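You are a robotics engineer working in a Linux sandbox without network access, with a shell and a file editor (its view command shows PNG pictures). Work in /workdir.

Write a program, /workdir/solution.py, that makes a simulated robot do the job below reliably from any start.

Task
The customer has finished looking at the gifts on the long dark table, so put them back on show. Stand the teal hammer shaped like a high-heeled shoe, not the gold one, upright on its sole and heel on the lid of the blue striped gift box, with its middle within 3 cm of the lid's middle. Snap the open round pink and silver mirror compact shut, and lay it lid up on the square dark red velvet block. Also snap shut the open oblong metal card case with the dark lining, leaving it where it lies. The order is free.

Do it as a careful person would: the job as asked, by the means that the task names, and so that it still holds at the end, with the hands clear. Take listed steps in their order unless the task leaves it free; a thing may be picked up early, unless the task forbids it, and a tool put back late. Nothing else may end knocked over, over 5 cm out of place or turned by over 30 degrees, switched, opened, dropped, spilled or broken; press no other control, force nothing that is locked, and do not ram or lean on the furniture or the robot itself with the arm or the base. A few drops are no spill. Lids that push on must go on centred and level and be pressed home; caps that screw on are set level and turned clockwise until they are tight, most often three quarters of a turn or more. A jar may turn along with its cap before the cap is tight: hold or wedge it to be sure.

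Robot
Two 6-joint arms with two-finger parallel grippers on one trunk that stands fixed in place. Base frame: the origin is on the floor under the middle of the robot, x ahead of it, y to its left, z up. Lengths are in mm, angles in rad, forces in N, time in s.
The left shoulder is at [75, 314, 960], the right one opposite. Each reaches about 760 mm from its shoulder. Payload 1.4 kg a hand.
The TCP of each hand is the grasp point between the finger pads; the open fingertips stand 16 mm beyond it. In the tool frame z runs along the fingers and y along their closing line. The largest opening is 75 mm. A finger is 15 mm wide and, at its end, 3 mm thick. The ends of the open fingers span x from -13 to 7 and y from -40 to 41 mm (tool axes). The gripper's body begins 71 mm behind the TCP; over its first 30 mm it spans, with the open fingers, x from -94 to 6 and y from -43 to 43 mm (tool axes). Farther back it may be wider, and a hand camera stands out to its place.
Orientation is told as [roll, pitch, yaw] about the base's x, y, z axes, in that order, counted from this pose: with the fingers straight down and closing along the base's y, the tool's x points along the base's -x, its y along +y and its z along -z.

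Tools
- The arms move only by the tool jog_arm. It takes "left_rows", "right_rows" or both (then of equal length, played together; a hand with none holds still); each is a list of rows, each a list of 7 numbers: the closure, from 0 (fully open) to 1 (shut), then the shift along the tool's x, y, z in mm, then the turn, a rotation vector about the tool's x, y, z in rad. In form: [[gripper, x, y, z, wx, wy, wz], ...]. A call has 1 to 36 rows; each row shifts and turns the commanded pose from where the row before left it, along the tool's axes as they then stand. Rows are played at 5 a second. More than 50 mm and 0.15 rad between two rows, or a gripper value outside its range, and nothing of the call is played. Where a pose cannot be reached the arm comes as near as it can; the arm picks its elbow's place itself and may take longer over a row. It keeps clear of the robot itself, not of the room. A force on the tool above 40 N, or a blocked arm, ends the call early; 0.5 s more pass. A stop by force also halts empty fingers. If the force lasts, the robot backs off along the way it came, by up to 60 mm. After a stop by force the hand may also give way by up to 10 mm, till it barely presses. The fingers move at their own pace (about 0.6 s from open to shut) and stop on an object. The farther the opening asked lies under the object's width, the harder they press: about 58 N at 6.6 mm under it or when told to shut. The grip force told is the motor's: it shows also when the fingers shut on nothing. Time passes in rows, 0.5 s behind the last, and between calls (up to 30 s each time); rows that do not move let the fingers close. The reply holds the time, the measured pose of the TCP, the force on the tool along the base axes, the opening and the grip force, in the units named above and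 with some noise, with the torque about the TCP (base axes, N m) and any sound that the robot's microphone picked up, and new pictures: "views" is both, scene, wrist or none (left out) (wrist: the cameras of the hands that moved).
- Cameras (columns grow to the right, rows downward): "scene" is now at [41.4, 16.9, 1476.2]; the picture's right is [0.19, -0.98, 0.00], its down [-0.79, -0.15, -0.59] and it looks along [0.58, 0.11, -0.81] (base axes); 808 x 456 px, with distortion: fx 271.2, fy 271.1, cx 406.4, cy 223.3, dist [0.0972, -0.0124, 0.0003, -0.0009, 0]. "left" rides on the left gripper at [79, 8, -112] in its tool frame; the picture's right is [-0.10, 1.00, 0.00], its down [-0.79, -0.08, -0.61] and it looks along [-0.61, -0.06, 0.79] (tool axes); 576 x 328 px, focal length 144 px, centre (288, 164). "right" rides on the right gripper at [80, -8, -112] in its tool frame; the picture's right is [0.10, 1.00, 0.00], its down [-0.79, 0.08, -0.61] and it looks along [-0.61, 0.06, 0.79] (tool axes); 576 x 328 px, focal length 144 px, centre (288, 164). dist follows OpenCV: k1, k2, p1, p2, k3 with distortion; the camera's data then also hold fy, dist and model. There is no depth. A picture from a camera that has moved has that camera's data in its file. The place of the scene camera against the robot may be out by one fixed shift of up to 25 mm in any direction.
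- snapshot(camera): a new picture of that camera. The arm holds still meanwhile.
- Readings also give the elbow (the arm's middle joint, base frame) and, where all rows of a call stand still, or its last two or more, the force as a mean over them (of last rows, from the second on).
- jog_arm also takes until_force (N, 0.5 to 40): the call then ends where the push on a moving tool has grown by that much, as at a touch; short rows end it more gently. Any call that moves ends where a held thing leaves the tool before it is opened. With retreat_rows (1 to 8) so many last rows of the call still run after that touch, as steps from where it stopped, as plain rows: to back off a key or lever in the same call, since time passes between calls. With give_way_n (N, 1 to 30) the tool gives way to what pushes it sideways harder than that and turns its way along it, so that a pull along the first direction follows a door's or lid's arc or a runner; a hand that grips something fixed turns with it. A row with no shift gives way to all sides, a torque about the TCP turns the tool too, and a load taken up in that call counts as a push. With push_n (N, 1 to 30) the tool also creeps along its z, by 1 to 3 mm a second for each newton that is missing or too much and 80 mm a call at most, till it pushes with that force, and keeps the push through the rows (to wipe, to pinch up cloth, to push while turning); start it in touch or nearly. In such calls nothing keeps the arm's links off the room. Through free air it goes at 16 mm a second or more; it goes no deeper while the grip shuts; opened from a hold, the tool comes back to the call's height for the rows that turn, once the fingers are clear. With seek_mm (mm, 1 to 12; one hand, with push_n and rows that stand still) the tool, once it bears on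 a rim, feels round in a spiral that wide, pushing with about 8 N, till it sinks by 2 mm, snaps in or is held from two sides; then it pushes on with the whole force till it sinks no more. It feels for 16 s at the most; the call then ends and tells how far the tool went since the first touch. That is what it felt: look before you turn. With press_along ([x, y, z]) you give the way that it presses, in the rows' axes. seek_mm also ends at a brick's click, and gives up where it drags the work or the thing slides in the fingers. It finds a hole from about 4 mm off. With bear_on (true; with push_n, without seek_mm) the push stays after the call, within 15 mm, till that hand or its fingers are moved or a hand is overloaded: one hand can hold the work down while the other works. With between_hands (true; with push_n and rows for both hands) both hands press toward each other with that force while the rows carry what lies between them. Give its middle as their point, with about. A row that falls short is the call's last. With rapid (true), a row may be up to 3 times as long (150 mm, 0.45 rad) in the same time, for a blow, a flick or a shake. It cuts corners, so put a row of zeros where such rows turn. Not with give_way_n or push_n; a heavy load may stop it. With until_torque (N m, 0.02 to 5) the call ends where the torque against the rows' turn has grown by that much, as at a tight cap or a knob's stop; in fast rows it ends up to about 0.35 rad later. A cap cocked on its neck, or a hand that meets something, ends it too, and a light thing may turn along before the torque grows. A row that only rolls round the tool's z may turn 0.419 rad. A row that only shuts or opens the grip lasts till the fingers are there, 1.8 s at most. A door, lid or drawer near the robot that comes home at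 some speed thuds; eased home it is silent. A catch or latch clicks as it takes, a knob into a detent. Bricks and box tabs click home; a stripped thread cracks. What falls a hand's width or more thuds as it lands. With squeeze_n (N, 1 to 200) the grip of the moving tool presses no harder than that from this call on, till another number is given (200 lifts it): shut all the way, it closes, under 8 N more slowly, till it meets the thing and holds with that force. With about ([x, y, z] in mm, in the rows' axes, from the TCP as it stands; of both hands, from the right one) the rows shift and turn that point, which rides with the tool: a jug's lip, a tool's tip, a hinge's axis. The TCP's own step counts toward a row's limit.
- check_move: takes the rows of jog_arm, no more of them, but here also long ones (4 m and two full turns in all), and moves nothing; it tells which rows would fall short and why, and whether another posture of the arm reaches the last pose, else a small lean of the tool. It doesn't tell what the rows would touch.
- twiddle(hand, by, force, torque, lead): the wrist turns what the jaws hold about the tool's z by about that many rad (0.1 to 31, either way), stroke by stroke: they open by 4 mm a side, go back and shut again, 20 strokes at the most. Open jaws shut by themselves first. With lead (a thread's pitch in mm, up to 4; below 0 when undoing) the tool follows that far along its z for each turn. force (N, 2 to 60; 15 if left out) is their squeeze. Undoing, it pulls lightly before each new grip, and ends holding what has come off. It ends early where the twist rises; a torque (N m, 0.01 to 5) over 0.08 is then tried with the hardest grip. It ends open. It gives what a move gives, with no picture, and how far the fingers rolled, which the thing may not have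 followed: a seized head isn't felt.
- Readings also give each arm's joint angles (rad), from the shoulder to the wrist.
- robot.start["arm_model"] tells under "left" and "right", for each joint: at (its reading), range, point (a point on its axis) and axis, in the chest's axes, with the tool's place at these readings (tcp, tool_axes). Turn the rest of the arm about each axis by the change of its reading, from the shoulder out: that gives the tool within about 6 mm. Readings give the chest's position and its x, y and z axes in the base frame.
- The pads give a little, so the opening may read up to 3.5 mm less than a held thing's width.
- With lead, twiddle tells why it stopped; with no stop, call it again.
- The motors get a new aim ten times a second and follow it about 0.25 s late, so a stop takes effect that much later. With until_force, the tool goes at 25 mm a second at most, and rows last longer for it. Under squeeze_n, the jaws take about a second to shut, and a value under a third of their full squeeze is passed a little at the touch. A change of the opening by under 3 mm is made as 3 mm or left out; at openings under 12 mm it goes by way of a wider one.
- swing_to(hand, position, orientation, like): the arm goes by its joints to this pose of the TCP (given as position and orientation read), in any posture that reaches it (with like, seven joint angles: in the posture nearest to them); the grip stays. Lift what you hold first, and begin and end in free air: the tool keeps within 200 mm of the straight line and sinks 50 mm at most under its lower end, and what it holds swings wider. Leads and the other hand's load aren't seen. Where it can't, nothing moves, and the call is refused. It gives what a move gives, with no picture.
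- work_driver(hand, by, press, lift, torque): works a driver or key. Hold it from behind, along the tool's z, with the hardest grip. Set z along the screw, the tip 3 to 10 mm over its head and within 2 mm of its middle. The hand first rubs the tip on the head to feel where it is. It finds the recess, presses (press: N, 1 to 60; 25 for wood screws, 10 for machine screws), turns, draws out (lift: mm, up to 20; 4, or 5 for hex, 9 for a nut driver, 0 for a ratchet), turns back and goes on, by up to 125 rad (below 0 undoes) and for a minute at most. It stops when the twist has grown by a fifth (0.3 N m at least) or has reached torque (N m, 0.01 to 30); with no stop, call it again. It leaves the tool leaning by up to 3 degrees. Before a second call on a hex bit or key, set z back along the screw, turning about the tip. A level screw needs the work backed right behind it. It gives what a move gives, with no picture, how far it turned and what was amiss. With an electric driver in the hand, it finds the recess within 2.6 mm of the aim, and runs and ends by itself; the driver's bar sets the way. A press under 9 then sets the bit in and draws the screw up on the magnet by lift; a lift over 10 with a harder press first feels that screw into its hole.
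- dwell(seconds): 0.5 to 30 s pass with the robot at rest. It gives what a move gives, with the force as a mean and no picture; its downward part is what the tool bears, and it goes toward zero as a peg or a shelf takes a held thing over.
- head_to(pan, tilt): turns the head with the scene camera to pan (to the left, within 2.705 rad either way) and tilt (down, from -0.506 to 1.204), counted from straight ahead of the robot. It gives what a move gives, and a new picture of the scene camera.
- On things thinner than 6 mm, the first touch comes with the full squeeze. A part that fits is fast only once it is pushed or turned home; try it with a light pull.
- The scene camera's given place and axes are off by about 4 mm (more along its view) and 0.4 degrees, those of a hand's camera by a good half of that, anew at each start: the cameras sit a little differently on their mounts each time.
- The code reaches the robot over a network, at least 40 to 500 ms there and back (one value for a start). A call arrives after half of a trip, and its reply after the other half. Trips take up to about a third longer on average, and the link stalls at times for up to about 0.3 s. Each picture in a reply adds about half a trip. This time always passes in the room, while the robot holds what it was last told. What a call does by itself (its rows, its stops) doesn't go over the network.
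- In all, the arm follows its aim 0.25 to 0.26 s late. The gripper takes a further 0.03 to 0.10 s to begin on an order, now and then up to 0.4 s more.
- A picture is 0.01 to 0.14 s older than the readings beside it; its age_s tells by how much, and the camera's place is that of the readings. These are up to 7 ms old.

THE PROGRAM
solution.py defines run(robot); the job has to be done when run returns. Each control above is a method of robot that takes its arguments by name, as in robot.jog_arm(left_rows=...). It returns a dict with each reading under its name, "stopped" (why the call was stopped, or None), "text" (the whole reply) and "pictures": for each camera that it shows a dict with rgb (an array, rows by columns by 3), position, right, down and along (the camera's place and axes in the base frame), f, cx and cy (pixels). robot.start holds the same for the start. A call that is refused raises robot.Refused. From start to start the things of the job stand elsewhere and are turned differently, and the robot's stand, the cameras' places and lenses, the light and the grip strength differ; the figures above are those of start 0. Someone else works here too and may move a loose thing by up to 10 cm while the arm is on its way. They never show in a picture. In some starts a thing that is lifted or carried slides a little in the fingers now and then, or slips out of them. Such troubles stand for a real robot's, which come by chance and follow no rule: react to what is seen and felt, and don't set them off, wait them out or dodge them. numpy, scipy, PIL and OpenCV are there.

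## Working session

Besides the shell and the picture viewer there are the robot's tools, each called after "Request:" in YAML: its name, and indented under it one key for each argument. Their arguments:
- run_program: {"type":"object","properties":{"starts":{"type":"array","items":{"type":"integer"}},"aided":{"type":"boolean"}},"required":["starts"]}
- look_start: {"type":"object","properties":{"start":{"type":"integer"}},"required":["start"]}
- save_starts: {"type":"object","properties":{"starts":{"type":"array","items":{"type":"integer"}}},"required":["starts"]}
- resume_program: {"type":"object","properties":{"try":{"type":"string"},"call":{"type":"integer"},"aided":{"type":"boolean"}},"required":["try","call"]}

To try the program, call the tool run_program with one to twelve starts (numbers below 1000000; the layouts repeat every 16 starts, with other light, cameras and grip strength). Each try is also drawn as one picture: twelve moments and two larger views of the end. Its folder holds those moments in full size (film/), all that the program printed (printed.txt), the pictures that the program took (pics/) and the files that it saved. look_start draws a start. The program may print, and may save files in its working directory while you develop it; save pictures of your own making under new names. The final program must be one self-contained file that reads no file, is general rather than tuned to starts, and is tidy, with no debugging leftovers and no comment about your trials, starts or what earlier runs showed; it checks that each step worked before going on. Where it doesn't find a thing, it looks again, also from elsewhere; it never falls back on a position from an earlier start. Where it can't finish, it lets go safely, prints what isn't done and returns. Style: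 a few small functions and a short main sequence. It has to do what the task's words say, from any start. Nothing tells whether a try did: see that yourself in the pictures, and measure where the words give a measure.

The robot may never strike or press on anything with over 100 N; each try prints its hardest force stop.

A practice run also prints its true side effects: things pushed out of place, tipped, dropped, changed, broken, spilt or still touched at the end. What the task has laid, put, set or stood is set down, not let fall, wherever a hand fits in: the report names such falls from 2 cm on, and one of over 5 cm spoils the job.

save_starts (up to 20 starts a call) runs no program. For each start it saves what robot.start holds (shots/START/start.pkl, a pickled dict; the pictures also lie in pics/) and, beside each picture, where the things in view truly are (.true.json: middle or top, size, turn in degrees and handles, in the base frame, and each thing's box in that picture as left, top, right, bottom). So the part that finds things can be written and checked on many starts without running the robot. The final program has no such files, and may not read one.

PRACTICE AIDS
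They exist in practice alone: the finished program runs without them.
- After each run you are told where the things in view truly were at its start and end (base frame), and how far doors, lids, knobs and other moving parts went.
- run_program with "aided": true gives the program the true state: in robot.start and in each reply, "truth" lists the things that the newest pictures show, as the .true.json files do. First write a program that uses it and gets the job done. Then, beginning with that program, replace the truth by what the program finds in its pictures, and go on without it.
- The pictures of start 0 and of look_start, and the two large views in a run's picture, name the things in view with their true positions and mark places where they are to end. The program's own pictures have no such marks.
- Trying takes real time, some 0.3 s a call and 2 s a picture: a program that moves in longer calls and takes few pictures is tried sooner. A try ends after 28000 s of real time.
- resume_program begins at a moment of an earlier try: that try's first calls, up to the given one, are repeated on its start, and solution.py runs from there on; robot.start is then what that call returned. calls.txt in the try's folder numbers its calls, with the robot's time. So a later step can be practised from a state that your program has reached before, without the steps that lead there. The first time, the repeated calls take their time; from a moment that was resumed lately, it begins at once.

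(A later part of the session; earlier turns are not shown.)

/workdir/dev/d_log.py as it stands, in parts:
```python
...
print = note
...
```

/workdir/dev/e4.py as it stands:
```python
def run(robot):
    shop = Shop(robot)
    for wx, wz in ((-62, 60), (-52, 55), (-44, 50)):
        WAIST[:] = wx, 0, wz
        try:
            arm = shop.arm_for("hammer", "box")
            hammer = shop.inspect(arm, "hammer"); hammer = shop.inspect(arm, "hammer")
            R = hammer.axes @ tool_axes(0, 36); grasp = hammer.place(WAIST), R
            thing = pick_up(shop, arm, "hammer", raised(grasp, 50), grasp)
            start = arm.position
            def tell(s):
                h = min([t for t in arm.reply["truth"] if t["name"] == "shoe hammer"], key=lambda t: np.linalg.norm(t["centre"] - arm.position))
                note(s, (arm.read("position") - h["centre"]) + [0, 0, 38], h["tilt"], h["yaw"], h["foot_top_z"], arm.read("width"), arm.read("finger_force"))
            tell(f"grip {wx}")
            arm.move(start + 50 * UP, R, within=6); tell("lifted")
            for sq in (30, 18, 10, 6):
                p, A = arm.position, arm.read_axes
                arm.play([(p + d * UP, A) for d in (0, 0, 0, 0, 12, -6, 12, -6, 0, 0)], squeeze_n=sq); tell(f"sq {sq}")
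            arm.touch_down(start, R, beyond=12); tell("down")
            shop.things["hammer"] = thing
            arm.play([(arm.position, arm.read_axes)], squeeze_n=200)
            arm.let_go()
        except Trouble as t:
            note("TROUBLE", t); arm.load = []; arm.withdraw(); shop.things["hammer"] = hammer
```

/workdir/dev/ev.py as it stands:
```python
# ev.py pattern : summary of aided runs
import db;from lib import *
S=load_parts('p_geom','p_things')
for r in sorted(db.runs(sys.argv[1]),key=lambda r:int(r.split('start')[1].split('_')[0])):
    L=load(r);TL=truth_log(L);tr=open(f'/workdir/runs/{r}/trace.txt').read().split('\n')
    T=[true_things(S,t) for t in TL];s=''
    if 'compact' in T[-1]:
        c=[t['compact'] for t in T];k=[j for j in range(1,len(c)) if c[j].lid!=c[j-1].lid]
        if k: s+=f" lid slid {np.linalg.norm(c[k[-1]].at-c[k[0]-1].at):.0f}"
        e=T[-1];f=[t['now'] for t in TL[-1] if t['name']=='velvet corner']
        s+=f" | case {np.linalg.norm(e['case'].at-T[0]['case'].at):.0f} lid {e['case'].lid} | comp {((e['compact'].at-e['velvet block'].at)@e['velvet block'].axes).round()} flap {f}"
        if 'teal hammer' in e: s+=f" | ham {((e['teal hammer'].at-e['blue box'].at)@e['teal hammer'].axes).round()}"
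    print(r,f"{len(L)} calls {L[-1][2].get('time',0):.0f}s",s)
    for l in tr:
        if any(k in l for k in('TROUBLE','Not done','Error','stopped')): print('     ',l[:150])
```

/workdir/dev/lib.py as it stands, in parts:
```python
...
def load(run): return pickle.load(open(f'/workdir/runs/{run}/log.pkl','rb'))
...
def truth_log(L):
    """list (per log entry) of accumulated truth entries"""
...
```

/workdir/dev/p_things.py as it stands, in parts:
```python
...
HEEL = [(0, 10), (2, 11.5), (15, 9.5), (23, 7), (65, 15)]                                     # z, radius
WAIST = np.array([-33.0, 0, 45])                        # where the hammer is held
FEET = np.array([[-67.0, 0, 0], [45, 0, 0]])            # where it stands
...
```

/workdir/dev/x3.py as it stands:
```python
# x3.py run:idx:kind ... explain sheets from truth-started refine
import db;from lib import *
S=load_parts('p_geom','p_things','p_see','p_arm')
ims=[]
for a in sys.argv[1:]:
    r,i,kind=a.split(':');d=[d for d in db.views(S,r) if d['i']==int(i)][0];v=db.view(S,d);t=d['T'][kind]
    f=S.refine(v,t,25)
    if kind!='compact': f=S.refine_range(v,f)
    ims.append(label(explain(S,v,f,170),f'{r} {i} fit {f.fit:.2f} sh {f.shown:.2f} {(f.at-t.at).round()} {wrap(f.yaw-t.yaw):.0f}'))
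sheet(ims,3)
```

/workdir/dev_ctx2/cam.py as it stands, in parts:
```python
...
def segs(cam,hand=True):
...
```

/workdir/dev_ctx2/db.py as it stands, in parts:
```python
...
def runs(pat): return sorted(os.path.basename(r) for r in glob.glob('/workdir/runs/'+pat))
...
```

Request:
run_program:
  starts: [16,8]
  aided: true

```text
start 16: the program ran to its end; ended at 235 s after 128 calls; force stops 0; side effects: none; picture: runs/013_start16/film.png
truly, at the start (base frame, mm): shoe hammer middle [522.0, 503.0, 798.0], turned 0.0 degrees; stock box lid middle [540.0, 202.0, 823.0], turned -90.0 degrees; pink mirror compact lid middle [453.0, -72.0, 793.0], turned to 100.1 degrees (shut 0.0, open 115.0); mirror compact middle [442.0, -105.0, 763.0], turned -19.0 degrees; velvet plinth middle [601.0, -16.0, 775.0], turned -152.0 degrees; teal card case lid middle [380.0, 245.0, 803.0], turned to 100.0 degrees (shut 0.0, open 115.0); card case middle [380.0, 202.0, 765.0], turned -90.0 degrees; stock box middle [540.0, 202.0, 794.0], turned -90.0 degrees; velvet corner middle [589.0, -58.0, 791.0], turned to 14.0 degrees (shut 0.0, open 26.0); shoe hammer middle [505.0, 572.0, 798.0], turned 0.0 degrees
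truly, at the end (base frame, mm): shoe hammer middle [536.0, 505.0, 798.0], turned -3.0 degrees; stock box lid middle [540.0, 202.0, 823.0], turned -90.0 degrees; pink mirror compact lid middle [453.0, -72.0, 793.0], turned to 100.1 degrees (shut 0.0, open 115.0); mirror compact middle [442.0, -105.0, 763.0], turned -19.0 degrees; velvet plinth middle [601.0, -16.0, 775.0], turned -152.0 degrees; teal card case lid middle [380.0, 245.0, 803.0], turned to 100.0 degrees (shut 0.0, open 115.0); shoe hammer middle [505.0, 572.0, 798.0], turned 0.0 degrees; stock box lid middle [620.0, 695.0, 815.0], turned -98.0 degrees; order pad middle [420.0, 726.0, 766.0], turned -86.0 degrees; stock box middle [620.0, 695.0, 790.0], turned -98.0 degrees; stock box middle [540.0, 202.0, 794.0], turned -90.0 degrees; card case middle [380.0, 202.0, 765.0], turned -90.0 degrees; stock box lid middle [500.0, -526.0, 815.0], turned -89.0 degrees; stock box middle [500.0, -526.0, 790.0], turned -89.0 degrees
truly, parts that move: pink mirror compact lid turns from 0 (shut) to 115 (open) degrees: 100.1 at the start, 100.1 to 100.1 on the way, 100.1 at the end; teal card case lid turns from 0 (shut) to 115 (open) degrees: 100 at the start, 100 to 100 on the way, 100 at the end; velvet corner turns from 0 (shut) to 26 (open) degrees: 14 at the start, 14 to 14 on the way, 14 at the end

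start 8: the program ran to its end; ended at 249 s after 127 calls; force stops 0; side effects: none; picture: runs/013_start8/film.png
truly, at the start (base frame, mm): shoe hammer middle [435.0, 381.0, 798.0], turned 0.0 degrees; stock box lid middle [540.0, 220.0, 823.0], turned -90.0 degrees; pink mirror compact lid middle [443.0, -171.0, 793.0], turned to 100.1 degrees (shut 0.0, open 115.0); mirror compact middle [436.0, -137.0, 763.0], turned -168.0 degrees; velvet plinth middle [409.0, 28.0, 775.0], turned -63.0 degrees; teal card case lid middle [380.0, 263.0, 803.0], turned to 100.0 degrees (shut 0.0, open 115.0); card case middle [380.0, 220.0, 765.0], turned -90.0 degrees; velvet corner middle [450.0, 14.0, 791.0], turned to 14.0 degrees (shut 0.0, open 26.0); stock box middle [540.0, 220.0, 794.0], turned -90.0 degrees
truly, at the end (base frame, mm): shoe hammer middle [450.0, 377.0, 798.0], turned -4.0 degrees; stock box lid middle [540.0, 220.0, 823.0], turned -90.0 degrees; pink mirror compact lid middle [443.0, -171.0, 793.0], turned to 100.1 degrees (shut 0.0, open 115.0); mirror compact middle [436.0, -137.0, 763.0], turned -168.0 degrees; velvet plinth middle [409.0, 28.0, 775.0], turned -63.0 degrees; teal card case lid middle [380.0, 263.0, 803.0], turned to 100.0 degrees (shut 0.0, open 115.0); card case middle [380.0, 220.0, 765.0], turned -90.0 degrees; stock box middle [540.0, 220.0, 794.0], turned -90.0 degrees; shoe hammer middle [505.0, 590.0, 798.0], turned 0.0 degrees; velvet corner middle [450.0, 14.0, 791.0], turned to 14.0 degrees (shut 0.0, open 26.0); order pad middle [420.0, 776.0, 766.0], turned -86.0 degrees; stock box lid middle [500.0, -476.0, 815.0], turned -89.0 degrees; stock box middle [500.0, -476.0, 790.0], turned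 -89.0 degrees; stock box lid middle [620.0, 745.0, 815.0], turned -98.0 degrees; stock box middle [620.0, 745.0, 790.0], turned -98.0 degrees
truly, parts that move: pink mirror compact lid turns from 0 (shut) to 115 (open) degrees: 100.1 at the start, 100.1 to 100.1 on the way, 100.1 at the end; teal card case lid turns from 0 (shut) to 115 (open) degrees: 100 at the start, 100 to 100 on the way, 100 at the end; velvet corner turns from 0 (shut) to 26 (open) degrees: 14 at the start, 14 to 14 on the way, 14 at the end; brass tack slides from 0 (shut) to 9 (open) mm: 0 at the start, 0 to 0 on the way, 0 at the end
```

```bash
cd /workdir/runs && for r in 013_start16 013_start8; do grep -E "grip|lifted|sq |down|TROUBLE|!" $r/trace.txt | cut -c1-120; echo; done
```

```text
26 grip -62 [-58.9   3.4  61.8] 0 0.0 [760.0, 836.0] 30.6 57.9
29 lifted [-58.1   4.2  64. ] 1 0.0 [804.0, 882.0] 30.6 57.9
30 sq 30 [-58.8   4.1  62.1] 1 0.0 [816.0, 896.0] 31.0 29.8
31 sq 18 [-58.5   4.2  62.1] 1 0.0 [815.0, 894.0] 31.0 17.8
32 sq 10 [-50.    4.6  77.8] 15 0.0 [781.0, 899.0] 31.0 12.1
33 sq 6 [-43.8   4.3  85. ] 24 0.0 [762.0, 900.0] 31.0 6.2
43 down [-58.3   4.7  62.9] 0 0.0 [760.0, 836.0] 31.0 6.3
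66 grip -52 [-47.2   4.2  56.3] 1 0.0 [760.0, 837.0] 29.2 57.7
69 lifted [-47.6   5.2  58.8] 1 -1.0 [806.0, 884.0] 29.2 58.2
70 sq 30 [-46.9   4.9  57.5] 2 -1.0 [814.0, 895.0] 29.5 30.5
71 sq 18 [-47.    5.3  58. ] 2 -1.0 [815.0, 895.0] 29.5 18.1
72 sq 10 [-40.4   4.6  70.6] 13 -1.0 [785.0, 898.0] 29.5 12.9
73 sq 6 [-32.9   4.   80.6] 24 -1.0 [764.0, 902.0] 29.9 6.0
83 down [-46.5   6.2  58.3] 0 -2.0 [760.0, 836.0] 29.5 5.5
106 grip -44 [-41.1   4.2  51.6] 1 -2.0 [760.0, 837.0] 28.1 58.3
109 lifted [-40.5   6.   54.1] 1 -2.0 [805.0, 883.0] 28.1 57.7
110 sq 30 [-41.5   5.4  52. ] 2 -2.0 [816.0, 897.0] 28.4 30.4
111 sq 18 [-40.4   4.9  53.4] 2 -2.0 [817.0, 895.0] 28.4 18.7
112 sq 10 [-33.    5.5  67.1] 14 -2.0 [785.0, 901.0] 28.8 11.8
113 sq 6 [-25.3   4.2  76.6] 24 -2.0 [764.0, 904.0] 28.8 6.5
123 down [-40.3   5.6  53.2] 0 -3.0 [760.0, 836.0] 28.8 6.4

25 grip -62 [-60.    1.3  58.8] 1 0.0 [760.0, 837.0] 30.8 50.4
28 lifted [-59.7   1.3  60.7] 1 0.0 [808.0, 886.0] 30.8 49.7
29 sq 30 [-60.4   2.5  59.7] 2 0.0 [815.0, 896.0] 30.8 31.0
30 sq 18 [-59.2   1.1  60. ] 2 0.0 [812.0, 891.0] 30.8 20.0
31 sq 10 [-43.7   2.5  83.4] 25 -1.0 [760.0, 902.0] 31.0 11.2
32 sq 6 [-42.9   3.   84.9] 27 -1.0 [758.0, 902.0] 31.0 5.2
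41 down [-57.2   5.   58.4] 0 -2.0 [760.0, 836.0] 30.8 3.4
63 grip -52 [-49.8   3.3  55.2] 1 -2.0 [760.0, 837.0] 29.5 50.1
66 lifted [-49.6   4.7  55.5] 1 -2.0 [807.0, 884.0] 29.5 49.9
67 sq 30 [-50.1   2.7  54.2] 2 -2.0 [816.0, 898.0] 29.5 30.3
68 sq 18 [-50.3   4.6  55.3] 2 -2.0 [815.0, 895.0] 29.7 19.9
69 sq 10 [-35.5   2.1  77.3] 23 -2.0 [761.0, 899.0] 29.7 10.8
70 sq 6 [-33.6   3.5  79.5] 25 -2.0 [760.0, 901.0] 29.9 5.5
80 down [-45.9   4.8  51.3] 0 -3.0 [760.0, 836.0] 29.3 2.8
107 grip -44 [-41.7   4.3  49.7] 1 -3.0 [760.0, 837.0] 28.2 49.5
109 lifted [-41.4   5.1  50.5] 1 -4.0 [806.0, 885.0] 28.2 49.7
110 sq 30 [-42.    3.6  49.5] 1 -4.0 [813.0, 891.0] 28.4 30.6
111 sq 18 [-41.9   3.   50.1] 1 -3.0 [812.0, 889.0] 28.4 20.7
112 sq 10 [-25.8   3.3  72.4] 25 -4.0 [762.0, 903.0] 28.6 11.1
113 sq 6 [-25.6   3.7  74.2] 26 -4.0 [757.0, 900.0] 28.8 5.7
122 down [-39.6   6.2  49.3] 0 -5.0 [760.0, 836.0] 28.6 4.6
```

```bash
cd /workdir/dev && sed -i 's/for wx, wz in ((-62, 60), (-52, 55), (-44, 50)):/for wx, wz, tl in ((-46, 54, 36), (-46, 62, 36), (-46, 46, 36), (-38, 56, 36), (-54,66,36), (-46, 54, 58), (-46, 62, 58), (-46, 46, 58), (-38,42,58)):/; s/tool_axes(0, 36)/tool_axes(0, tl)/; s/for sq in (30, 18, 10, 6)/for sq in (30, 22, 17, 13)/; s/tell(f"grip {wx}")/tell(f"grip {wx} {wz} {tl}")/; s/start + 50 \* UP, R, within=6/start + 25 * UP, R, within=6/' e4.py && ./mk.sh p_geom.py p_things.py p_see.py p_arm.py p_task.py e4.py d_log.py
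```

```text
1124 ../solution.py
```

Request:
run_program:
  starts: [16]
  aided: true

```text
start 16: the program ran to its end; ended at 635 s after 372 calls; force stops 0; side effects: none; picture: runs/014_start16/film.png
truly, at the start (base frame, mm): shoe hammer middle [522.0, 503.0, 798.0], turned 0.0 degrees; stock box lid middle [540.0, 202.0, 823.0], turned -90.0 degrees; pink mirror compact lid middle [453.0, -72.0, 793.0], turned to 100.1 degrees (shut 0.0, open 115.0); mirror compact middle [442.0, -105.0, 763.0], turned -19.0 degrees; velvet plinth middle [601.0, -16.0, 775.0], turned -152.0 degrees; teal card case lid middle [380.0, 245.0, 803.0], turned to 100.0 degrees (shut 0.0, open 115.0); card case middle [380.0, 202.0, 765.0], turned -90.0 degrees; stock box middle [540.0, 202.0, 794.0], turned -90.0 degrees; velvet corner middle [589.0, -58.0, 791.0], turned to 14.0 degrees (shut 0.0, open 26.0); shoe hammer middle [505.0, 572.0, 798.0], turned 0.0 degrees
truly, at the end (base frame, mm): shoe hammer middle [561.0, 501.0, 798.0], turned -9.0 degrees; stock box lid middle [540.0, 202.0, 823.0], turned -90.0 degrees; pink mirror compact lid middle [453.0, -72.0, 793.0], turned to 100.1 degrees (shut 0.0, open 115.0); mirror compact middle [442.0, -105.0, 763.0], turned -19.0 degrees; velvet plinth middle [601.0, -16.0, 775.0], turned -152.0 degrees; teal card case lid middle [380.0, 245.0, 803.0], turned to 100.0 degrees (shut 0.0, open 115.0); shoe hammer middle [505.0, 572.0, 798.0], turned 0.0 degrees; stock box lid middle [620.0, 695.0, 815.0], turned -98.0 degrees; stock box middle [620.0, 695.0, 790.0], turned -98.0 degrees; order pad middle [420.0, 726.0, 766.0], turned -86.0 degrees; stock box middle [540.0, 202.0, 794.0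], turned -90.0 degrees; card case middle [380.0, 202.0, 765.0], turned -90.0 degrees; stock box lid middle [500.0, -526.0, 815.0], turned -89.0 degrees; stock box middle [500.0, -526.0, 790.0], turned -89.0 degrees
truly, parts that move: pink mirror compact lid turns from 0 (shut) to 115 (open) degrees: 100.1 at the start, 100.1 to 100.1 on the way, 100.1 at the end; teal card case lid turns from 0 (shut) to 115 (open) degrees: 100 at the start, 100 to 100 on the way, 100 at the end; velvet corner turns from 0 (shut) to 26 (open) degrees: 14 at the start, 14 to 14 on the way, 14 at the end
```

```bash
cd /workdir/runs && for r in 014_start16; do grep -E "grip|lifted|sq |TROUBLE|!" $r/trace.txt | awk '/grip/{print "";printf "%s :: ",$0;next} /TROUBLE|!/{print;next} {n=split($0,a,"] ");split(a[2],b," ");printf "%s ",b[1]}'; echo; done
```

```text
26 grip -46 54 36 [-42.9   2.6  55.9] 0 0.0 [760.0, 837.0] 28.8 57.7 :: 1 1 1 1 14 
66 grip -46 62 36 [-42.    2.7  64.3] 0 0.0 [760.0, 836.0] 29.2 58.1 :: 0 2 2 2 2 
108 grip -46 46 36 [-41.2   4.6  47.6] 1 -2.0 [760.0, 837.0] 28.1 58.3 :: 1 2 2 2 2 
145 grip -38 56 36 [-34.1   5.1  57.8] 1 -3.0 [760.0, 837.0] 27.4 57.9 :: 1 0 1 0 1 
186 grip -54 66 36 [-50.9   6.6  67.4] 1 -3.0 [760.0, 837.0] 30.6 57.6 :: 1 2 2 2 12 
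226 grip -46 54 58 [-39.4   7.7  62.9] 0 -5.0 [760.0, 837.0] 28.4 57.2 :: 1 1 1 0 1 
266 grip -46 62 58 [-43.4   7.6  68.2] 1 -6.0 [760.0, 837.0] 29.2 58.1 :: 1 2 2 2 15 
307 grip -46 46 58 [-43.5   7.3  54.2] 1 -7.0 [760.0, 837.0] 28.4 57.8 :: 0 2 2 2 12 
350 grip -38 42 58 [-37.3   7.7  47.8] 1 -8.0 [760.0, 837.0] 27.4 58.1 :: 1 2 2 2 2 
```

```bash
cd /workdir/dev && cat sl.py | head -30; cat > sl2.py <<'E'
import db;from lib import *
from scipy.spatial.transform import Rotation as Rot
for r in [x for p in sys.argv[1:] for x in db.runs(p)]:
    L=load(r);cur=None;segs=[]
    for i,(n,k,o) in enumerate(L):
        side='left' if 'left_rows' in k else 'right'
        if side+'_rows' not in k: continue
        w=o[side+'_width'];p=np.array(o[side+'_position'])
        R=Rot.from_euler('xyz',o[side+'_orientation']).as_matrix()@np.diag([-1,1,-1])
        h=[t for t in o.get('truth',[]) if t['name'] in('shoe hammer','mirror compact') and np.linalg.norm(t['centre']-p)<60]
        if o[side+'_finger_force']>15 and w>15 and h:
            if cur is None: cur=[];segs.append((h[0]['name'],i,cur))
            cur.append(np.r_[(h[0]['centre']-p)@R,h[0].get('tilt',0),w])
        elif o[side+'_finger_force']<15 or w<15:
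            if cur is not None and w<15: cur.append(cur[-1]*np.nan)
            cur=None
    for nm,i,c in segs:
        c=np.array(c);lost=np.isnan(c[-1,0]);c=c[~np.isnan(c[:,0])]
        print(r,nm[:6],i,len(c),'LOST' if lost else '    ',np.round(c[-1]-c[0]).astype(int),'maxtilt',c[:,3].max())
E
python3 sl2.py '01[012]*' | awk '{print}' | grep -v "hammer" | head -70
```

```text
import db;from lib import *
S=load_parts('p_geom','p_things')
for r in [x for p in sys.argv[1:] for x in db.runs(p)]:
    if not os.path.exists(f'../runs/{r}/log.pkl'): continue
    L=load(r);TL=truth_log(L)
    for i,(n,k,o) in enumerate(L):
        if 'left the tool' in str(o.get('stopped')):
            side='left' if 'left_rows' in k else 'right'
            j=i-1
            while L[j-1][2][side+'_width']<56 and L[j-1][2][side+'_finger_force']>5: j-=1
            P=np.array([x[2][side+'_position'] for x in L[j:i+1]]);w=L[j][2][side+'_width']
            name='shoe hammer' if w<40 else 'mirror compact'
            e=[(t['centre'],t.get('yaw')) for t in TL[min(i+4,len(L)-1)] if t['name']==name][0]
            print(r,i,name,'rise %.0f side %.0f t %.1f'%(P[-1,2]-P[0,2],np.linalg.norm((P[-1]-P[0])[:2]),o['time']-L[j][2]['time']),'rows',len(k[side+'_rows']),o['stopped'][:18],'tcp',P[-1].round(),'->',e)
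010_start10 mirror 75 23      [-1  2  0  1  0] maxtilt 3.0
010_start10 shoe h 125 6 LOST [ 4  0  8 10 -2] maxtilt 10.0
010_start10 shoe h 153 28      [ 7 -3  9  1 -2] maxtilt 19.0
010_start11 mirror 102 18      [ 1  4 -1  1  0] maxtilt 3.0
010_start11 shoe h 156 26      [ 6  0 -7  0  0] maxtilt 4.0
010_start3 mirror 138 22      [1 1 2 0 0] maxtilt 179.0
010_start3 shoe h 260 4 LOST [1 0 0 1 0] maxtilt 1.0
010_start3 shoe h 289 20      [ 1 -3 -1  1  0] maxtilt 3.0
010_start4 mirror 82 17      [-1  4  2  1  0] maxtilt 2.0
010_start4 shoe h 132 18      [ 0  4 -5  1  0] maxtilt 3.0
010_start8 mirror 81 16      [-1 -5  3  0  0] maxtilt 2.0
010_start8 shoe h 124 25      [  7   2 -26  82  -1] maxtilt 82.0
010_start9 mirror 78 17      [0 3 1 0 0] maxtilt 2.0
010_start9 shoe h 122 19      [ 0  1  9 -1  0] maxtilt 3.0
011_start11 mirror 98 18      [-2  2 -1  2  0] maxtilt 2.0
011_start11 shoe h 146 20      [ 4  6 -7  4  0] maxtilt 4.0
011_start12 shoe h 283 20      [ 6 -4  1  3 -1] maxtilt 11.0
011_start13 mirror 170 16      [0 1 0 2 0] maxtilt 2.0
011_start13 shoe h 216 18      [ 4  3 -5  5  0] maxtilt 6.0
011_start14 mirror 95 18      [-2  4  1  1  0] maxtilt 3.0
011_start14 shoe h 144 4 LOST [ 1 -1  1  0  0] maxtilt 3.0
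011_start14 shoe h 168 19      [3 0 0 0 0] maxtilt 3.0
011_start15 shoe h 291 19      [ 0 -3  2  0  0] maxtilt 3.0
011_start3 mirror 89 25      [1 4 2 1 0] maxtilt 3.0
011_start3 shoe h 146 18      [ 2  0 -2  1  0] maxtilt 2.0
011_start8 mirror 93 18      [-1 -4  2  0  0] maxtilt 2.0
011_start8 shoe h 152 28      [-5 -1 -4  0 -1] maxtilt 55.0
012_start16 mirror 94 17      [2 1 0 2 0] maxtilt 2.0
012_start16 shoe h 143 21      [  1   6 -19  63  -1] maxtilt 75.0
012_start17 mirror 94 21      [0 3 0 0 0] maxtilt 2.0
012_start17 shoe h 143 20      [ 1 -5  2  1  0] maxtilt 4.0
012_start18 mirror 91 17      [1 0 0 1 0] maxtilt 2.0
012_start18 shoe h 143 18      [ 1 -2  3  2  0] maxtilt 3.0
012_start20 mirror 101 19      [-7  1  6  2  0] maxtilt 2.0
012_start20 shoe h 148 26      [ 0  3 -4  4  0] maxtilt 6.0
012_start21 mirror 95 2 LOST [1 0 0 2 0] maxtilt 2.0
012_start21 mirror 120 19      [ 1  4 -2  2  0] maxtilt 2.0
012_start21 shoe h 199 17      [ 5 -9  6  2  0] maxtilt 3.0
012_start22 mirror 95 16      [-2  1  1  1  0] maxtilt 3.0
012_start22 shoe h 143 18      [ 3  0 -4  3  0] maxtilt 5.0
012_start23 mirror 93 3 LOST [1 1 0 0 0] maxtilt 3.0
012_start23 mirror 120 25      [0 4 1 2 0] maxtilt 3.0
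012_start23 shoe h 175 18      [ 2 -5 -1  0  0] maxtilt 5.0
012_start28 mirror 94 20      [-1  1  1  1  0] maxtilt 2.0
012_start28 shoe h 142 17      [ 7 -2  4  9 -2] maxtilt 15.0
012_start28 shoe h 177 20      [ 1 -2  1  1  0] maxtilt 3.0
012_start29 mirror 100 17      [0 0 0 2 0] maxtilt 2.0
012_start29 shoe h 150 24      [ 4  1 -4  1  0] maxtilt 3.0
012_start31 mirror 96 17      [1 0 0 2 0] maxtilt 3.0
012_start31 shoe h 137 20      [ 1 -3  4  1  0] maxtilt 4.0
```

```bash
cd /workdir/dev && sed -i 's/^WAIST = np.array(\[-33.0, 0, 45\]) /WAIST = np.array([-46.0, 0, 54]) /' p_things.py && grep -n WAIST p_things.py; sed -n '/^1[12][0-9] \|^1[3-8][0-9] /p' ../runs/012_start21/trace.txt | cut -c1-130 | head -40; python3 - <<'E'
from lib import *
L=load('010_start3')
for i in range(136,162):
    o=L[i][2];print(i,[(t['centre'],t.get('tilt'),t.get('yaw')) for t in o.get('truth',[]) if t['name']=='mirror compact'],end=' ')
E
```

```text
11:WAIST = np.array([-46.0, 0, 54])                        # where the hammer is held
111 check compact [-1.4  0.3 -2.8]
118 touch 2.4 [1.5 0.4 2.8] w 72.0
120 picked 52.8
122 plan [ 541. -237.  794.] h41 t45
130 spot block velvet block (676 -134 760) yaw 94 lid 0 fit 0.70 shown 1.00 rise 4.9
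138 touch 5.7 [9.6 3.1 6.6] w 52.8
145 spot compact compact (692 -132 790) yaw 161 lid 0 fit 0.39 shown 1.00 rise 4.9
148 spot compact compact (752 -119 760) yaw -127 lid 0 fit 0.65 shown 1.00 rise 4.9
151 spot compact compact (744 -82 760) yaw -62 lid 0 fit 0.73 shown 1.00 rise 4.9
151 TROUBLE it is out of reach
154 spot compact compact (751 -125 760) yaw 104 lid 0 fit 0.75 shown 1.00 rise 4.9
154 TROUBLE it is out of reach
157 spot compact compact (753 -123 760) yaw -112 lid 0 fit 0.64 shown 1.00 rise 4.9
157 TROUBLE it is out of reach
162 spot compact compact (751 -122 760) yaw -180 lid 0 fit 0.65 shown 1.00 rise 4.9
162 TROUBLE it is out of reach
167 spot compact compact (751 -122 760) yaw -124 lid 0 fit 0.65 shown 1.00 rise 4.9
167 TROUBLE it is out of reach
171 spot compact compact (757 -138 760) yaw 104 lid 0 fit 0.74 shown 1.00 rise 4.9
171 TROUBLE it is out of reach
173 Not done: laying the compact on the velvet block: it is out of reach.
180 spot box blue box (647 165 760) yaw -90 lid 0 fit 0.81 shown 1.00 rise 8.2
183 spot hammer teal hammer (589 410 760) yaw 0 lid 0 fit 0.70 shown 1.00 rise 8.2
183 plan [556. 410. 805.] h0 t54 [630. 189. 878.] h-55 t54
188 check hammer [-1.4 -1.4 -4.5]
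136 [([531.0, -377.0, 792.0], 121, -169.0)] 137 [([531.0, -377.0, 792.0], 121, -169.0)] 138 [([533.0, -396.0, 771.0], 178, -167.0)] 139 [([522.0, -394.0, 772.0], 177, -167.0)] 140 [([529.0, -396.0, 788.0], 178, -167.0)] 141 [([577.0, -341.0, 806.0], 178, -167.0)] 142 [([575.0, -339.0, 796.0], 178, -167.0)] 143 [([723.0, -357.0, 826.0], 179, -161.0)] 144 [([723.0, -360.0, 822.0], 179, -160.0)] 145 [([723.0, -360.0, 822.0], 179, -160.0)] 146 [([719.0, -360.0, 810.0], 178, -160.0)] 147 [([719.0, -360.0, 810.0], 178, -160.0)] 148 [([721.0, -360.0, 816.0], 178, -160.0)] 149 [([722.0, -361.0, 820.0], 179, -160.0)] 150 [([722.0, -361.0, 814.0], 179, -160.0)] 151 [([722.0, -362.0, 813.0], 178, -161.0)] 152 [([723.0, -361.0, 815.0], 178, -160.0)] 153 [([724.0, -362.0, 815.0], 178, -160.0)] 154 [([725.0, -362.0, 813.0], 178, -160.0)] 155 [([724.0, -362.0, 808.0], 178, -160.0)] 156 [([725.0, -362.0, 807.0], 178, -160.0)] 157 [([725.0, -362.0, 801.0], 178, -160.0)] 158 [([727.0, -362.0, 801.0], 178, -160.0)] 159 [([726.0, -362.0, 801.0], 178, -160.0)] 160 [([726.0, -362.0, 800.0], 180, -161.0)] 161 [([726.0, -362.0, 800.0], 180, -161.0)] 
```

```bash
cd /workdir/dev && awk '$1>=50 && $1<=175' ../runs/010_start3/trace.txt | cut -c1-130; python3 - <<'E'
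from lib import *
L=load('010_start3');prev=None
for i in range(50,140):
    o=L[i][2];c=[(t['centre'],t.get('tilt'),t.get('now')) for t in o.get('truth',[]) if 'compact' in t['name']]
    if c!=prev and c: print(i,np.round(o['right_position']),o['right_width'],c)
    prev=c
E
```

```text
50 spot compact compact (545 -320 760) yaw -125 lid 0 fit 0.84 shown 1.00 rise 2.1
50 plan [ 539. -322.  809.] h-2 t8
53 check compact [ 1.2 -1.9  0.6]
65 touch -4.8 [ 0.7  0.2 -4.3] w 0.0
70 spot compact compact (541 -327 760) yaw -112 lid 0 fit 0.78 shown 1.00 rise 2.1
74 spot block velvet block (717 -366 760) yaw 147 lid 0 fit 0.73 shown 1.00 rise 3.4
78 spot compact compact (542 -327 760) yaw -119 lid 0 fit 0.80 shown 1.00 rise 3.4
78 plan [ 535. -328.  772.] h12 t45 [ 718. -364.  802.] h-6 t45
83 check compact [-0.8 -2.6 -2.6]
86 check compact [ 3.  -2.6  6.7]
93 touch -2.7 [ 2.4  0.3 -2.2] w 71.8
96 TROUBLE the compact can't be gripped
101 spot compact compact (540 -400 760) yaw -78 lid 100 fit 0.71 shown 1.00 rise 3.4
104 spot compact compact (539 -397 760) yaw 95 lid 0 fit 0.71 shown 1.00 rise 3.4
104 plan [ 534. -392.  772.] h-41 t45 [ 718. -364.  802.] h-6 t45
108 TROUBLE the compact isn't where it was
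113 spot compact compact (539 -397 760) yaw 72 lid 0 fit 0.85 shown 1.00 rise 3.4
113 plan [ 535. -390.  772.] h-56 t45 [ 718. -364.  802.] h-6 t45
117 TROUBLE the compact isn't where it was
122 spot compact compact (537 -398 760) yaw 39 lid 0 fit 0.80 shown 1.00 rise 3.4
122 plan [ 530. -396.  772.] h-12 t45 [ 718. -364.  802.] h-6 t45
126 check compact [-1.6 -0.4 -2.8]
129 check compact [-1.7 -1.1 -4.5]
136 touch 6.9 [-0.7  1.1  7.8] w 71.8
138   ! click
138 picked 52.7
140 plan [ 557. -355.  799.] h-12 t45
145 spot block velvet block (716 -366 760) yaw 146 lid 0 fit 0.50 shown 0.99 rise 2.9
159 touch 5.6 [ 4.7 -0.6  6. ] w 52.7
166 spot compact compact (677 -343 790) yaw 6 lid 100 fit 0.23 shown 1.00 rise 2.9
169 spot compact compact (729 -515 760) yaw 130 lid 0 fit 0.24 shown 0.41 rise 2.9
172 spot compact compact (626 -466 760) yaw -172 lid 100 fit 0.46 shown 0.64 rise 2.9
175 spot compact compact (736 -352 760) yaw 0 lid 100 fit 0.28 shown 1.00 rise 2.9
175 TROUBLE the compact can't be made out
50 [ 520. -318.  873.] 75.1 [([533.0, -352.0, 793.0], None, 100.1), ([544.0, -318.0, 763.0], 0, None)]
67 [ 536. -322.  832.] 75.1 [([533.0, -361.0, 793.0], None, 101.1), ([539.0, -326.0, 763.0], 0, None)]
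80 [ 538. -327.  822.] 72.0 [([531.0, -361.0, 793.0], None, 101.4), ([539.0, -326.0, 763.0], 0, None)]
81 [ 538. -328.  822.] 72.0 [([531.0, -362.0, 793.0], None, 101.4), ([539.0, -326.0, 764.0], 1, None)]
83 [ 538. -328.  822.] 72.0 [([531.0, -362.0, 793.0], None, 101.5), ([539.0, -327.0, 764.0], 1, None)]
84 [ 536. -332.  793.] 72.0 [([527.0, -372.0, 787.0], None, 112.2), ([540.0, -328.0, 769.0], 13, None)]
85 [ 533. -331.  789.] 72.0 [([526.0, -373.0, 787.0], None, 112.6), ([540.0, -329.0, 770.0], 15, None)]
87 [ 531. -330.  783.] 72.0 [([526.0, -378.0, 781.0], None, 113.2), ([541.0, -332.0, 775.0], 28, None)]
88 [ 535. -331.  778.] 72.0 [([525.0, -382.0, 776.0], None, 113.3), ([540.0, -335.0, 779.0], 38, None)]
89 [ 539. -330.  776.] 72.0 [([525.0, -382.0, 776.0], None, 113.3), ([539.0, -335.0, 779.0], 37, None)]
90 [ 540. -330.  773.] 72.0 [([527.0, -382.0, 778.0], None, 113.3), ([543.0, -336.0, 779.0], 38, None)]
91 [ 540. -330.  773.] 71.8 [([526.0, -382.0, 778.0], None, 113.3), ([543.0, -336.0, 779.0], 37, None)]
92 [ 540. -330.  773.] 71.8 [([526.0, -382.0, 778.0], None, 113.4), ([543.0, -336.0, 779.0], 37, None)]
94 [ 540. -330.  773.] 72.0 [([526.0, -382.0, 777.0], None, 113.4), ([543.0, -336.0, 779.0], 37, None)]
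95 [ 540. -331.  773.] 5.8 [([532.0, -364.0, 765.0], None, 86.6), ([526.0, -333.0, 793.0], 89, None)]
96 [ 540. -331.  774.] 72.4 [([537.0, -394.0, 763.0], None, 87.9), ([532.0, -365.0, 794.0], 92, None)]
97 [ 533. -330.  826.] 72.4 [([536.0, -392.0, 763.0], None, 87.9), ([529.0, -363.0, 794.0], 92, None)]
115 [ 531. -391.  808.] 72.0 [([535.0, -392.0, 763.0], None, 79.4), ([528.0, -367.0, 794.0], 101, None)]
124 [ 527. -395.  806.] 72.0 [([535.0, -392.0, 763.0], None, 73.8), ([529.0, -370.0, 793.0], 106, None)]
127 [ 534. -398.  801.] 72.0 [([535.0, -392.0, 763.0], None, 67.8), ([529.0, -372.0, 793.0], 112, None)]
128 [ 530. -397.  791.] 72.0 [([535.0, -392.0, 763.0], None, 63.4), ([530.0, -374.0, 792.0], 117, None)]
130 [ 526. -396.  773.] 72.0 [([534.0, -394.0, 763.0], None, 59.2), ([531.0, -377.0, 792.0], 121, None)]
138 [ 529. -397.  773.] 52.7 [([534.0, -396.0, 764.0], None, 0.0), ([533.0, -396.0, 771.0], 178, None)]
139 [ 518. -395.  775.] 52.7 [([522.0, -395.0, 765.0], None, 0.0), ([522.0, -394.0, 772.0], 177, None)]
```

```bash
cd /workdir/dev && cat db.py; python3 x3.py 012_start21:145:compact 012_start21:148:compact 012_start21:151:compact; python3 - <<'E'
from lib import *
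L=load('012_start21');TL=truth_log(L)
for i in (130,138,145,148,151):
    o=L[i][2];print(i,np.round(o['right_position']),np.round(o['right_orientation'],2),[(t['name'],t['centre']) for t in TL[i] if t['name'] in('mirror compact','velvet plinth')])
E
grep -c click ../runs/01[12]*/trace.txt | awk -F'/' '{printf "%s %s; ",$3,$4}' | sed 's/trace.txt//g'
```

```text
# cache of hand views with truth:  db.build(runs), db.views(S, run)
from lib import *
import glob
def build(S,run):
    out=[]
    for i,arm,v,T in replay(S,run):
        out.append(dict(i=i,side=arm.side,at=v.at,axes=v.axes,focal=v.focal,centre=v.centre,rgb=v.rgb,free=np.packbits(v.free),table=v.table.__dict__,
                        T={k:(t.at,t.yaw,t.lid) for k,t in T.items()},width=arm.read('width'),tcp=arm.position,tool=arm.axes))
    pickle.dump(out,open(f'/workdir/runs/{run}/views.pkl','wb'))
def views(S,run):
    if not os.path.exists(f'/workdir/runs/{run}/views.pkl'): build(S,run)
    for d in pickle.load(open(f'/workdir/runs/{run}/views.pkl','rb')):
        d['T']={k:S.Thing(k,*x) for k,x in d['T'].items()};d['run']=run
        yield d
def view(S,d):
    tab=S.Table.__new__(S.Table);tab.__dict__=d['table']
    v=S.View(dict(rgb=d['rgb'],position=d['at'],right=d['axes'][:,0],down=d['axes'][:,1],along=d['axes'][:,2],f=d['focal'][0],cx=d['centre'][0]+.5,cy=d['centre'][1]+.5),tab)
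    v.free=np.unpackbits(d['free']).reshape(v.free.shape);return v
def runs(pat): return sorted(os.path.basename(r) for r in glob.glob('/workdir/runs/'+pat))
def sees(d,t,maxd=330):
    p=(t.at+[0,0,t.bounds()[1][2]/2]-d['at'])@d['axes']
    if p[2]<30 or np.linalg.norm(p)>maxd: return False
    u=p[:2]/p[2]*d['focal']+d['centre'];return 60<u[0]<516 and 20<u[1]<290
130 [ 659. -145.  843.] [-0.03 -0.75  0.34] [('mirror compact', [663.0, -139.0, 833.0]), ('velvet plinth', [670.0, -131.0, 775.0])]
138 [ 684. -138.  804.] [-0.04 -0.8   0.35] [('mirror compact', [688.0, -131.0, 794.0]), ('velvet plinth', [670.0, -131.0, 775.0])]
145 [ 569. -168.  901.] [-0.03 -0.66  0.34] [('mirror compact', [688.0, -131.0, 793.0]), ('velvet plinth', [670.0, -131.0, 775.0])]
148 [ 570. -165.  903.] [-0.02 -0.67  0.34] [('mirror compact', [688.0, -131.0, 793.0]), ('velvet plinth', [670.0, -131.0, 775.0])]
151 [ 600. -244.  910.] [-0.   -0.7   0.76] [('mirror compact', [688.0, -131.0, 793.0]), ('velvet plinth', [670.0, -131.0, 775.0])]
011_start11 :2; 011_start12 :1; 011_start13 :1; 011_start14 :2; 011_start15 :1; 011_start3 :2; 011_start8 :2; 012_start16 :2; 012_start17 :2; 012_start18 :2; 012_start20 :2; 012_start21 :2; 012_start22 :2; 012_start23 :2; 012_start28 :2; 012_start29 :2; 012_start31 :2; 
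```

View /workdir/v/a.png

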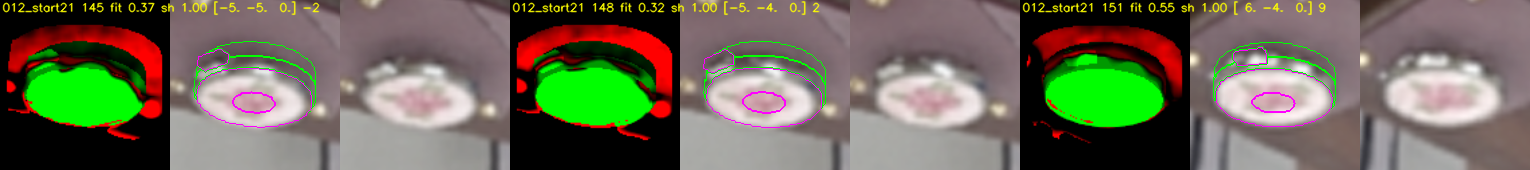

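```bash
cd /workdir/dev && cat z.py; python3 z.py 012_start21 129 139; cat t8.py t10.py; python3 ev.py '01[12]*' | grep -v "^ " | cut -c1-150
```

```text
from lib import *
from scipy.spatial.transform import Rotation as Rot
L=load(sys.argv[1]);TL=truth_log(L)
for i in range(int(sys.argv[2]),int(sys.argv[3])+1):
    n,k,o=L[i]
    for side in('left','right'):
        if side+'_rows' in k:
            r=np.array(k[side+'_rows']);po=[x[2] for x in L[:i] if side+'_position' in x[2]][-1]
            R=Rot.from_euler('xyz',po[side+'_orientation']).as_matrix()@np.diag([-1,1,-1]);d=np.zeros(3)
            for x in r: d+=R@x[1:4];R=R@Rot.from_rotvec(x[4:]).as_matrix()
            print(i,side[0],len(r),'cmd',d.round(1),'moved',(np.array(o[side+'_position'])-po[side+'_position']).round(1),'z',o[side+'_position'][2],'F',o[side+'_force'],'w',o[side+'_width'],o[side+'_finger_force'],o.get('heard',''))
129 r 2 cmd [-0.9 -0.  -4.6] moved [-2.4 -0.6 -8.8] z 842.6 F [-6.5, -2.7, 0.5] w 52.8 50.1 
130 r 1 cmd [0. 0. 0.] moved [0.1 0.  0. ] z 842.6 F [-4.7, -2.6, -0.3] w 52.8 50.0 
131 r 7 cmd [ 15.    3.7 -33.5] moved [ 13.4   4.3 -34.8] z 807.8 F [-6.9, -2.3, 0.2] w 52.8 50.0 
132 r 2 cmd [ 1.2 -0.4 -4. ] moved [4.4 0.6 2.3] z 810.1 F [-1.6, -0.6, 1.3] w 52.8 49.7 
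133 r 2 cmd [-0. -0. -4.] moved [-0.2 -0.2 -5.9] z 804.2 F [-1.0, -0.4, 0.6] w 52.8 50.3 
134 r 2 cmd [ 0.  0. -4.] moved [ 1.3  0.6 -1. ] z 803.2 F [0.0, -0.8, 2.0] w 52.8 50.0 
135 r 2 cmd [-0. -0. -4.] moved [ 2.4  0.3 -0.1] z 803.1 F [-3.3, -0.3, 2.5] w 52.8 50.0 
136 r 2 cmd [ 0. -0. -4.] moved [1.2 0.6 0.1] z 803.2 F [-0.1, -0.2, 2.1] w 52.8 49.7 
137 r 2 cmd [-0. -0. -4.] moved [ 1.9  0.5 -0.4] z 802.8 F [-3.4, -0.6, 2.7] w 52.8 49.8 
138 r 3 cmd [ 0.  0. 16.] moved [0.2 0.1 0.9] z 803.7 F [-1.7, 0.2, -0.3] w 52.8 50.0 
139 r 2 cmd [0. 0. 0.] moved [-1.6  0.1 -0.9] z 802.8 F [-3.9, -2.6, -0.2] w 59.0 0.1 
# replay of spot on views where things stand on their goals
import db,time;from lib import *
S=load_parts('p_geom','p_things','p_see','p_arm','p_task')
class A(S.Arm):
    rise=0
    def __init__(s): pass
    def look(s,t): return s.v
for r in db.runs(sys.argv[1]):
    for d in db.views(S,r):
        for name in('compact','hammer'):
            t=d['T'].get(S.SOUGHT[name])
            if t and t.at[2]>770 and d['width']>56 and db.sees(d,t,300) and d['tcp'][2]>t.at[2]+40:
                a=A();a.v=db.view(S,d);sh=S.Shop.__new__(S.Shop);sh.table=a.v.table
                sh.things={n:S.replace(d['T'][k],close=True) for n,k in S.SOUGHT.items() if k in d['T']};sh.things[name].at=t.at+[8,-9,0]
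                f=sh.spot(a,name);g=sh.things[S.GOALS[name]];G=d['T'][g.kind]
                print(r,d['i'],name,(f.at-t.at).round(),round(wrap(f.yaw-t.yaw)),f.lid,'%.2f %.2f'%(f.fit,f.shown),'rise %.0f'%a.rise,'goal',(g.at-G.at).round(),'%.2f'%g.fit,'true off',(t.at-G.at)[:2])
# lid states
import db;from lib import *
S=load_parts('p_geom','p_things','p_see','p_arm')
for run in [x for p in sys.argv[1:] for x in db.runs(p)]:
  N={n[0]:n for n in pickle.load(open(f'../runs/{run}/notes.pkl','rb'))};cnt={}
  for d in db.views(S,run):
    if d['i'] not in N or N[d['i']][2]!='compact': continue
    t=d['T']['compact'];key=(t.lid,t.at[2]);cnt[key]=cnt.get(key,0)+1
    if cnt[key]>2 or not db.sees(d,t): continue
    v=db.view(S,d);F=[S.search(v,S.replace(t,lid=l,at=np.r_[t.at[:2],760 if t.at[2]<780 else 790]),30) for l in(0,50,100)];b=S.best(F)
    print(run,d['i'],t.lid,t.at[2],'|',*['%d %.2f,'%(f.score,f.fit) for f in F],'->',b.lid,(b.at-t.at)[:2].round(),round(wrap(b.yaw-t.yaw)),'' if abs(b.lid-t.lid)<30 else 'WRONG')
011_start3 178 calls 338s  lid slid 2 | case 1 lid 0 | comp [-2. -2. 30.] flap [14.0] | ham [16.  5. 73.]
011_start8 193 calls 388s  lid slid 1 | case 1 lid 0 | comp [-9. -2. 30.] flap [13.9] | ham [14.  2. 73.]
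011_start11 176 calls 331s  lid slid 19 | case 1 lid 0 | comp [-3. -4. 30.] flap [14.0] | ham [13.  3. 73.]
011_start12 313 calls 551s  | case 1 lid 0 | comp [ -70. -120.    0.] flap [14.0] | ham [14.  1. 73.]
011_start13 244 calls 420s  lid slid 2 | case 0 lid 100 | comp [-8. -5. 30.] flap [14.0] | ham [ 7. -1. 73.]
011_start14 197 calls 369s  lid slid 3 | case 0 lid 0 | comp [-11.  -3.  30.] flap [14.0] | ham [ 4.  3. 73.]
011_start15 321 calls 609s  | case 1 lid 0 | comp [-141.   84.    0.] flap [14.0] | ham [ 9.  3. 73.]
012_start16 203 calls 611s  lid slid 5 | case 23 lid 0 | comp [-15.  -7.  30.] flap [14.0] | ham [147. -50. -14.]
012_start17 174 calls 377s  lid slid 9 | case 2 lid 0 | comp [-2. -6. 30.] flap [13.9] | ham [ 7.  1. 73.]
012_start18 171 calls 373s  lid slid 2 | case 2 lid 0 | comp [-13. -11.  30.] flap [14.0] | ham [17.  3. 73.]
012_start20 184 calls 337s  lid slid 1 | case 0 lid 0 | comp [ -1. -14.  30.] flap [14.0] | ham [ 7.  6. 73.]
012_start21 227 calls 448s  lid slid 16 | case 2 lid 0 | comp [ -2. -18.  30.] flap [13.9] | ham [20.  7. 73.]
012_start22 172 calls 374s  lid slid 2 | case 1 lid 0 | comp [-6. -8. 30.] flap [14.0] | ham [ 8.  6. 73.]
012_start23 205 calls 403s  lid slid 1 | case 2 lid 0 | comp [-19. -10.  30.] flap [13.9] | ham [12.  0. 73.]
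012_start28 207 calls 377s  lid slid 2 | case 0 lid 0 | comp [-7. -4. 30.] flap [14.0] | ham [12.  8. 73.]
012_start29 184 calls 337s  lid slid 1 | case 1 lid 0 | comp [-8. -1. 30.] flap [13.9] | ham [ 0.  0. 73.]
012_start31 168 calls 311s  lid slid 4 | case 1 lid 0 | comp [-6. -8. 30.] flap [13.9] | ham [ 7.  1. 73.]
```

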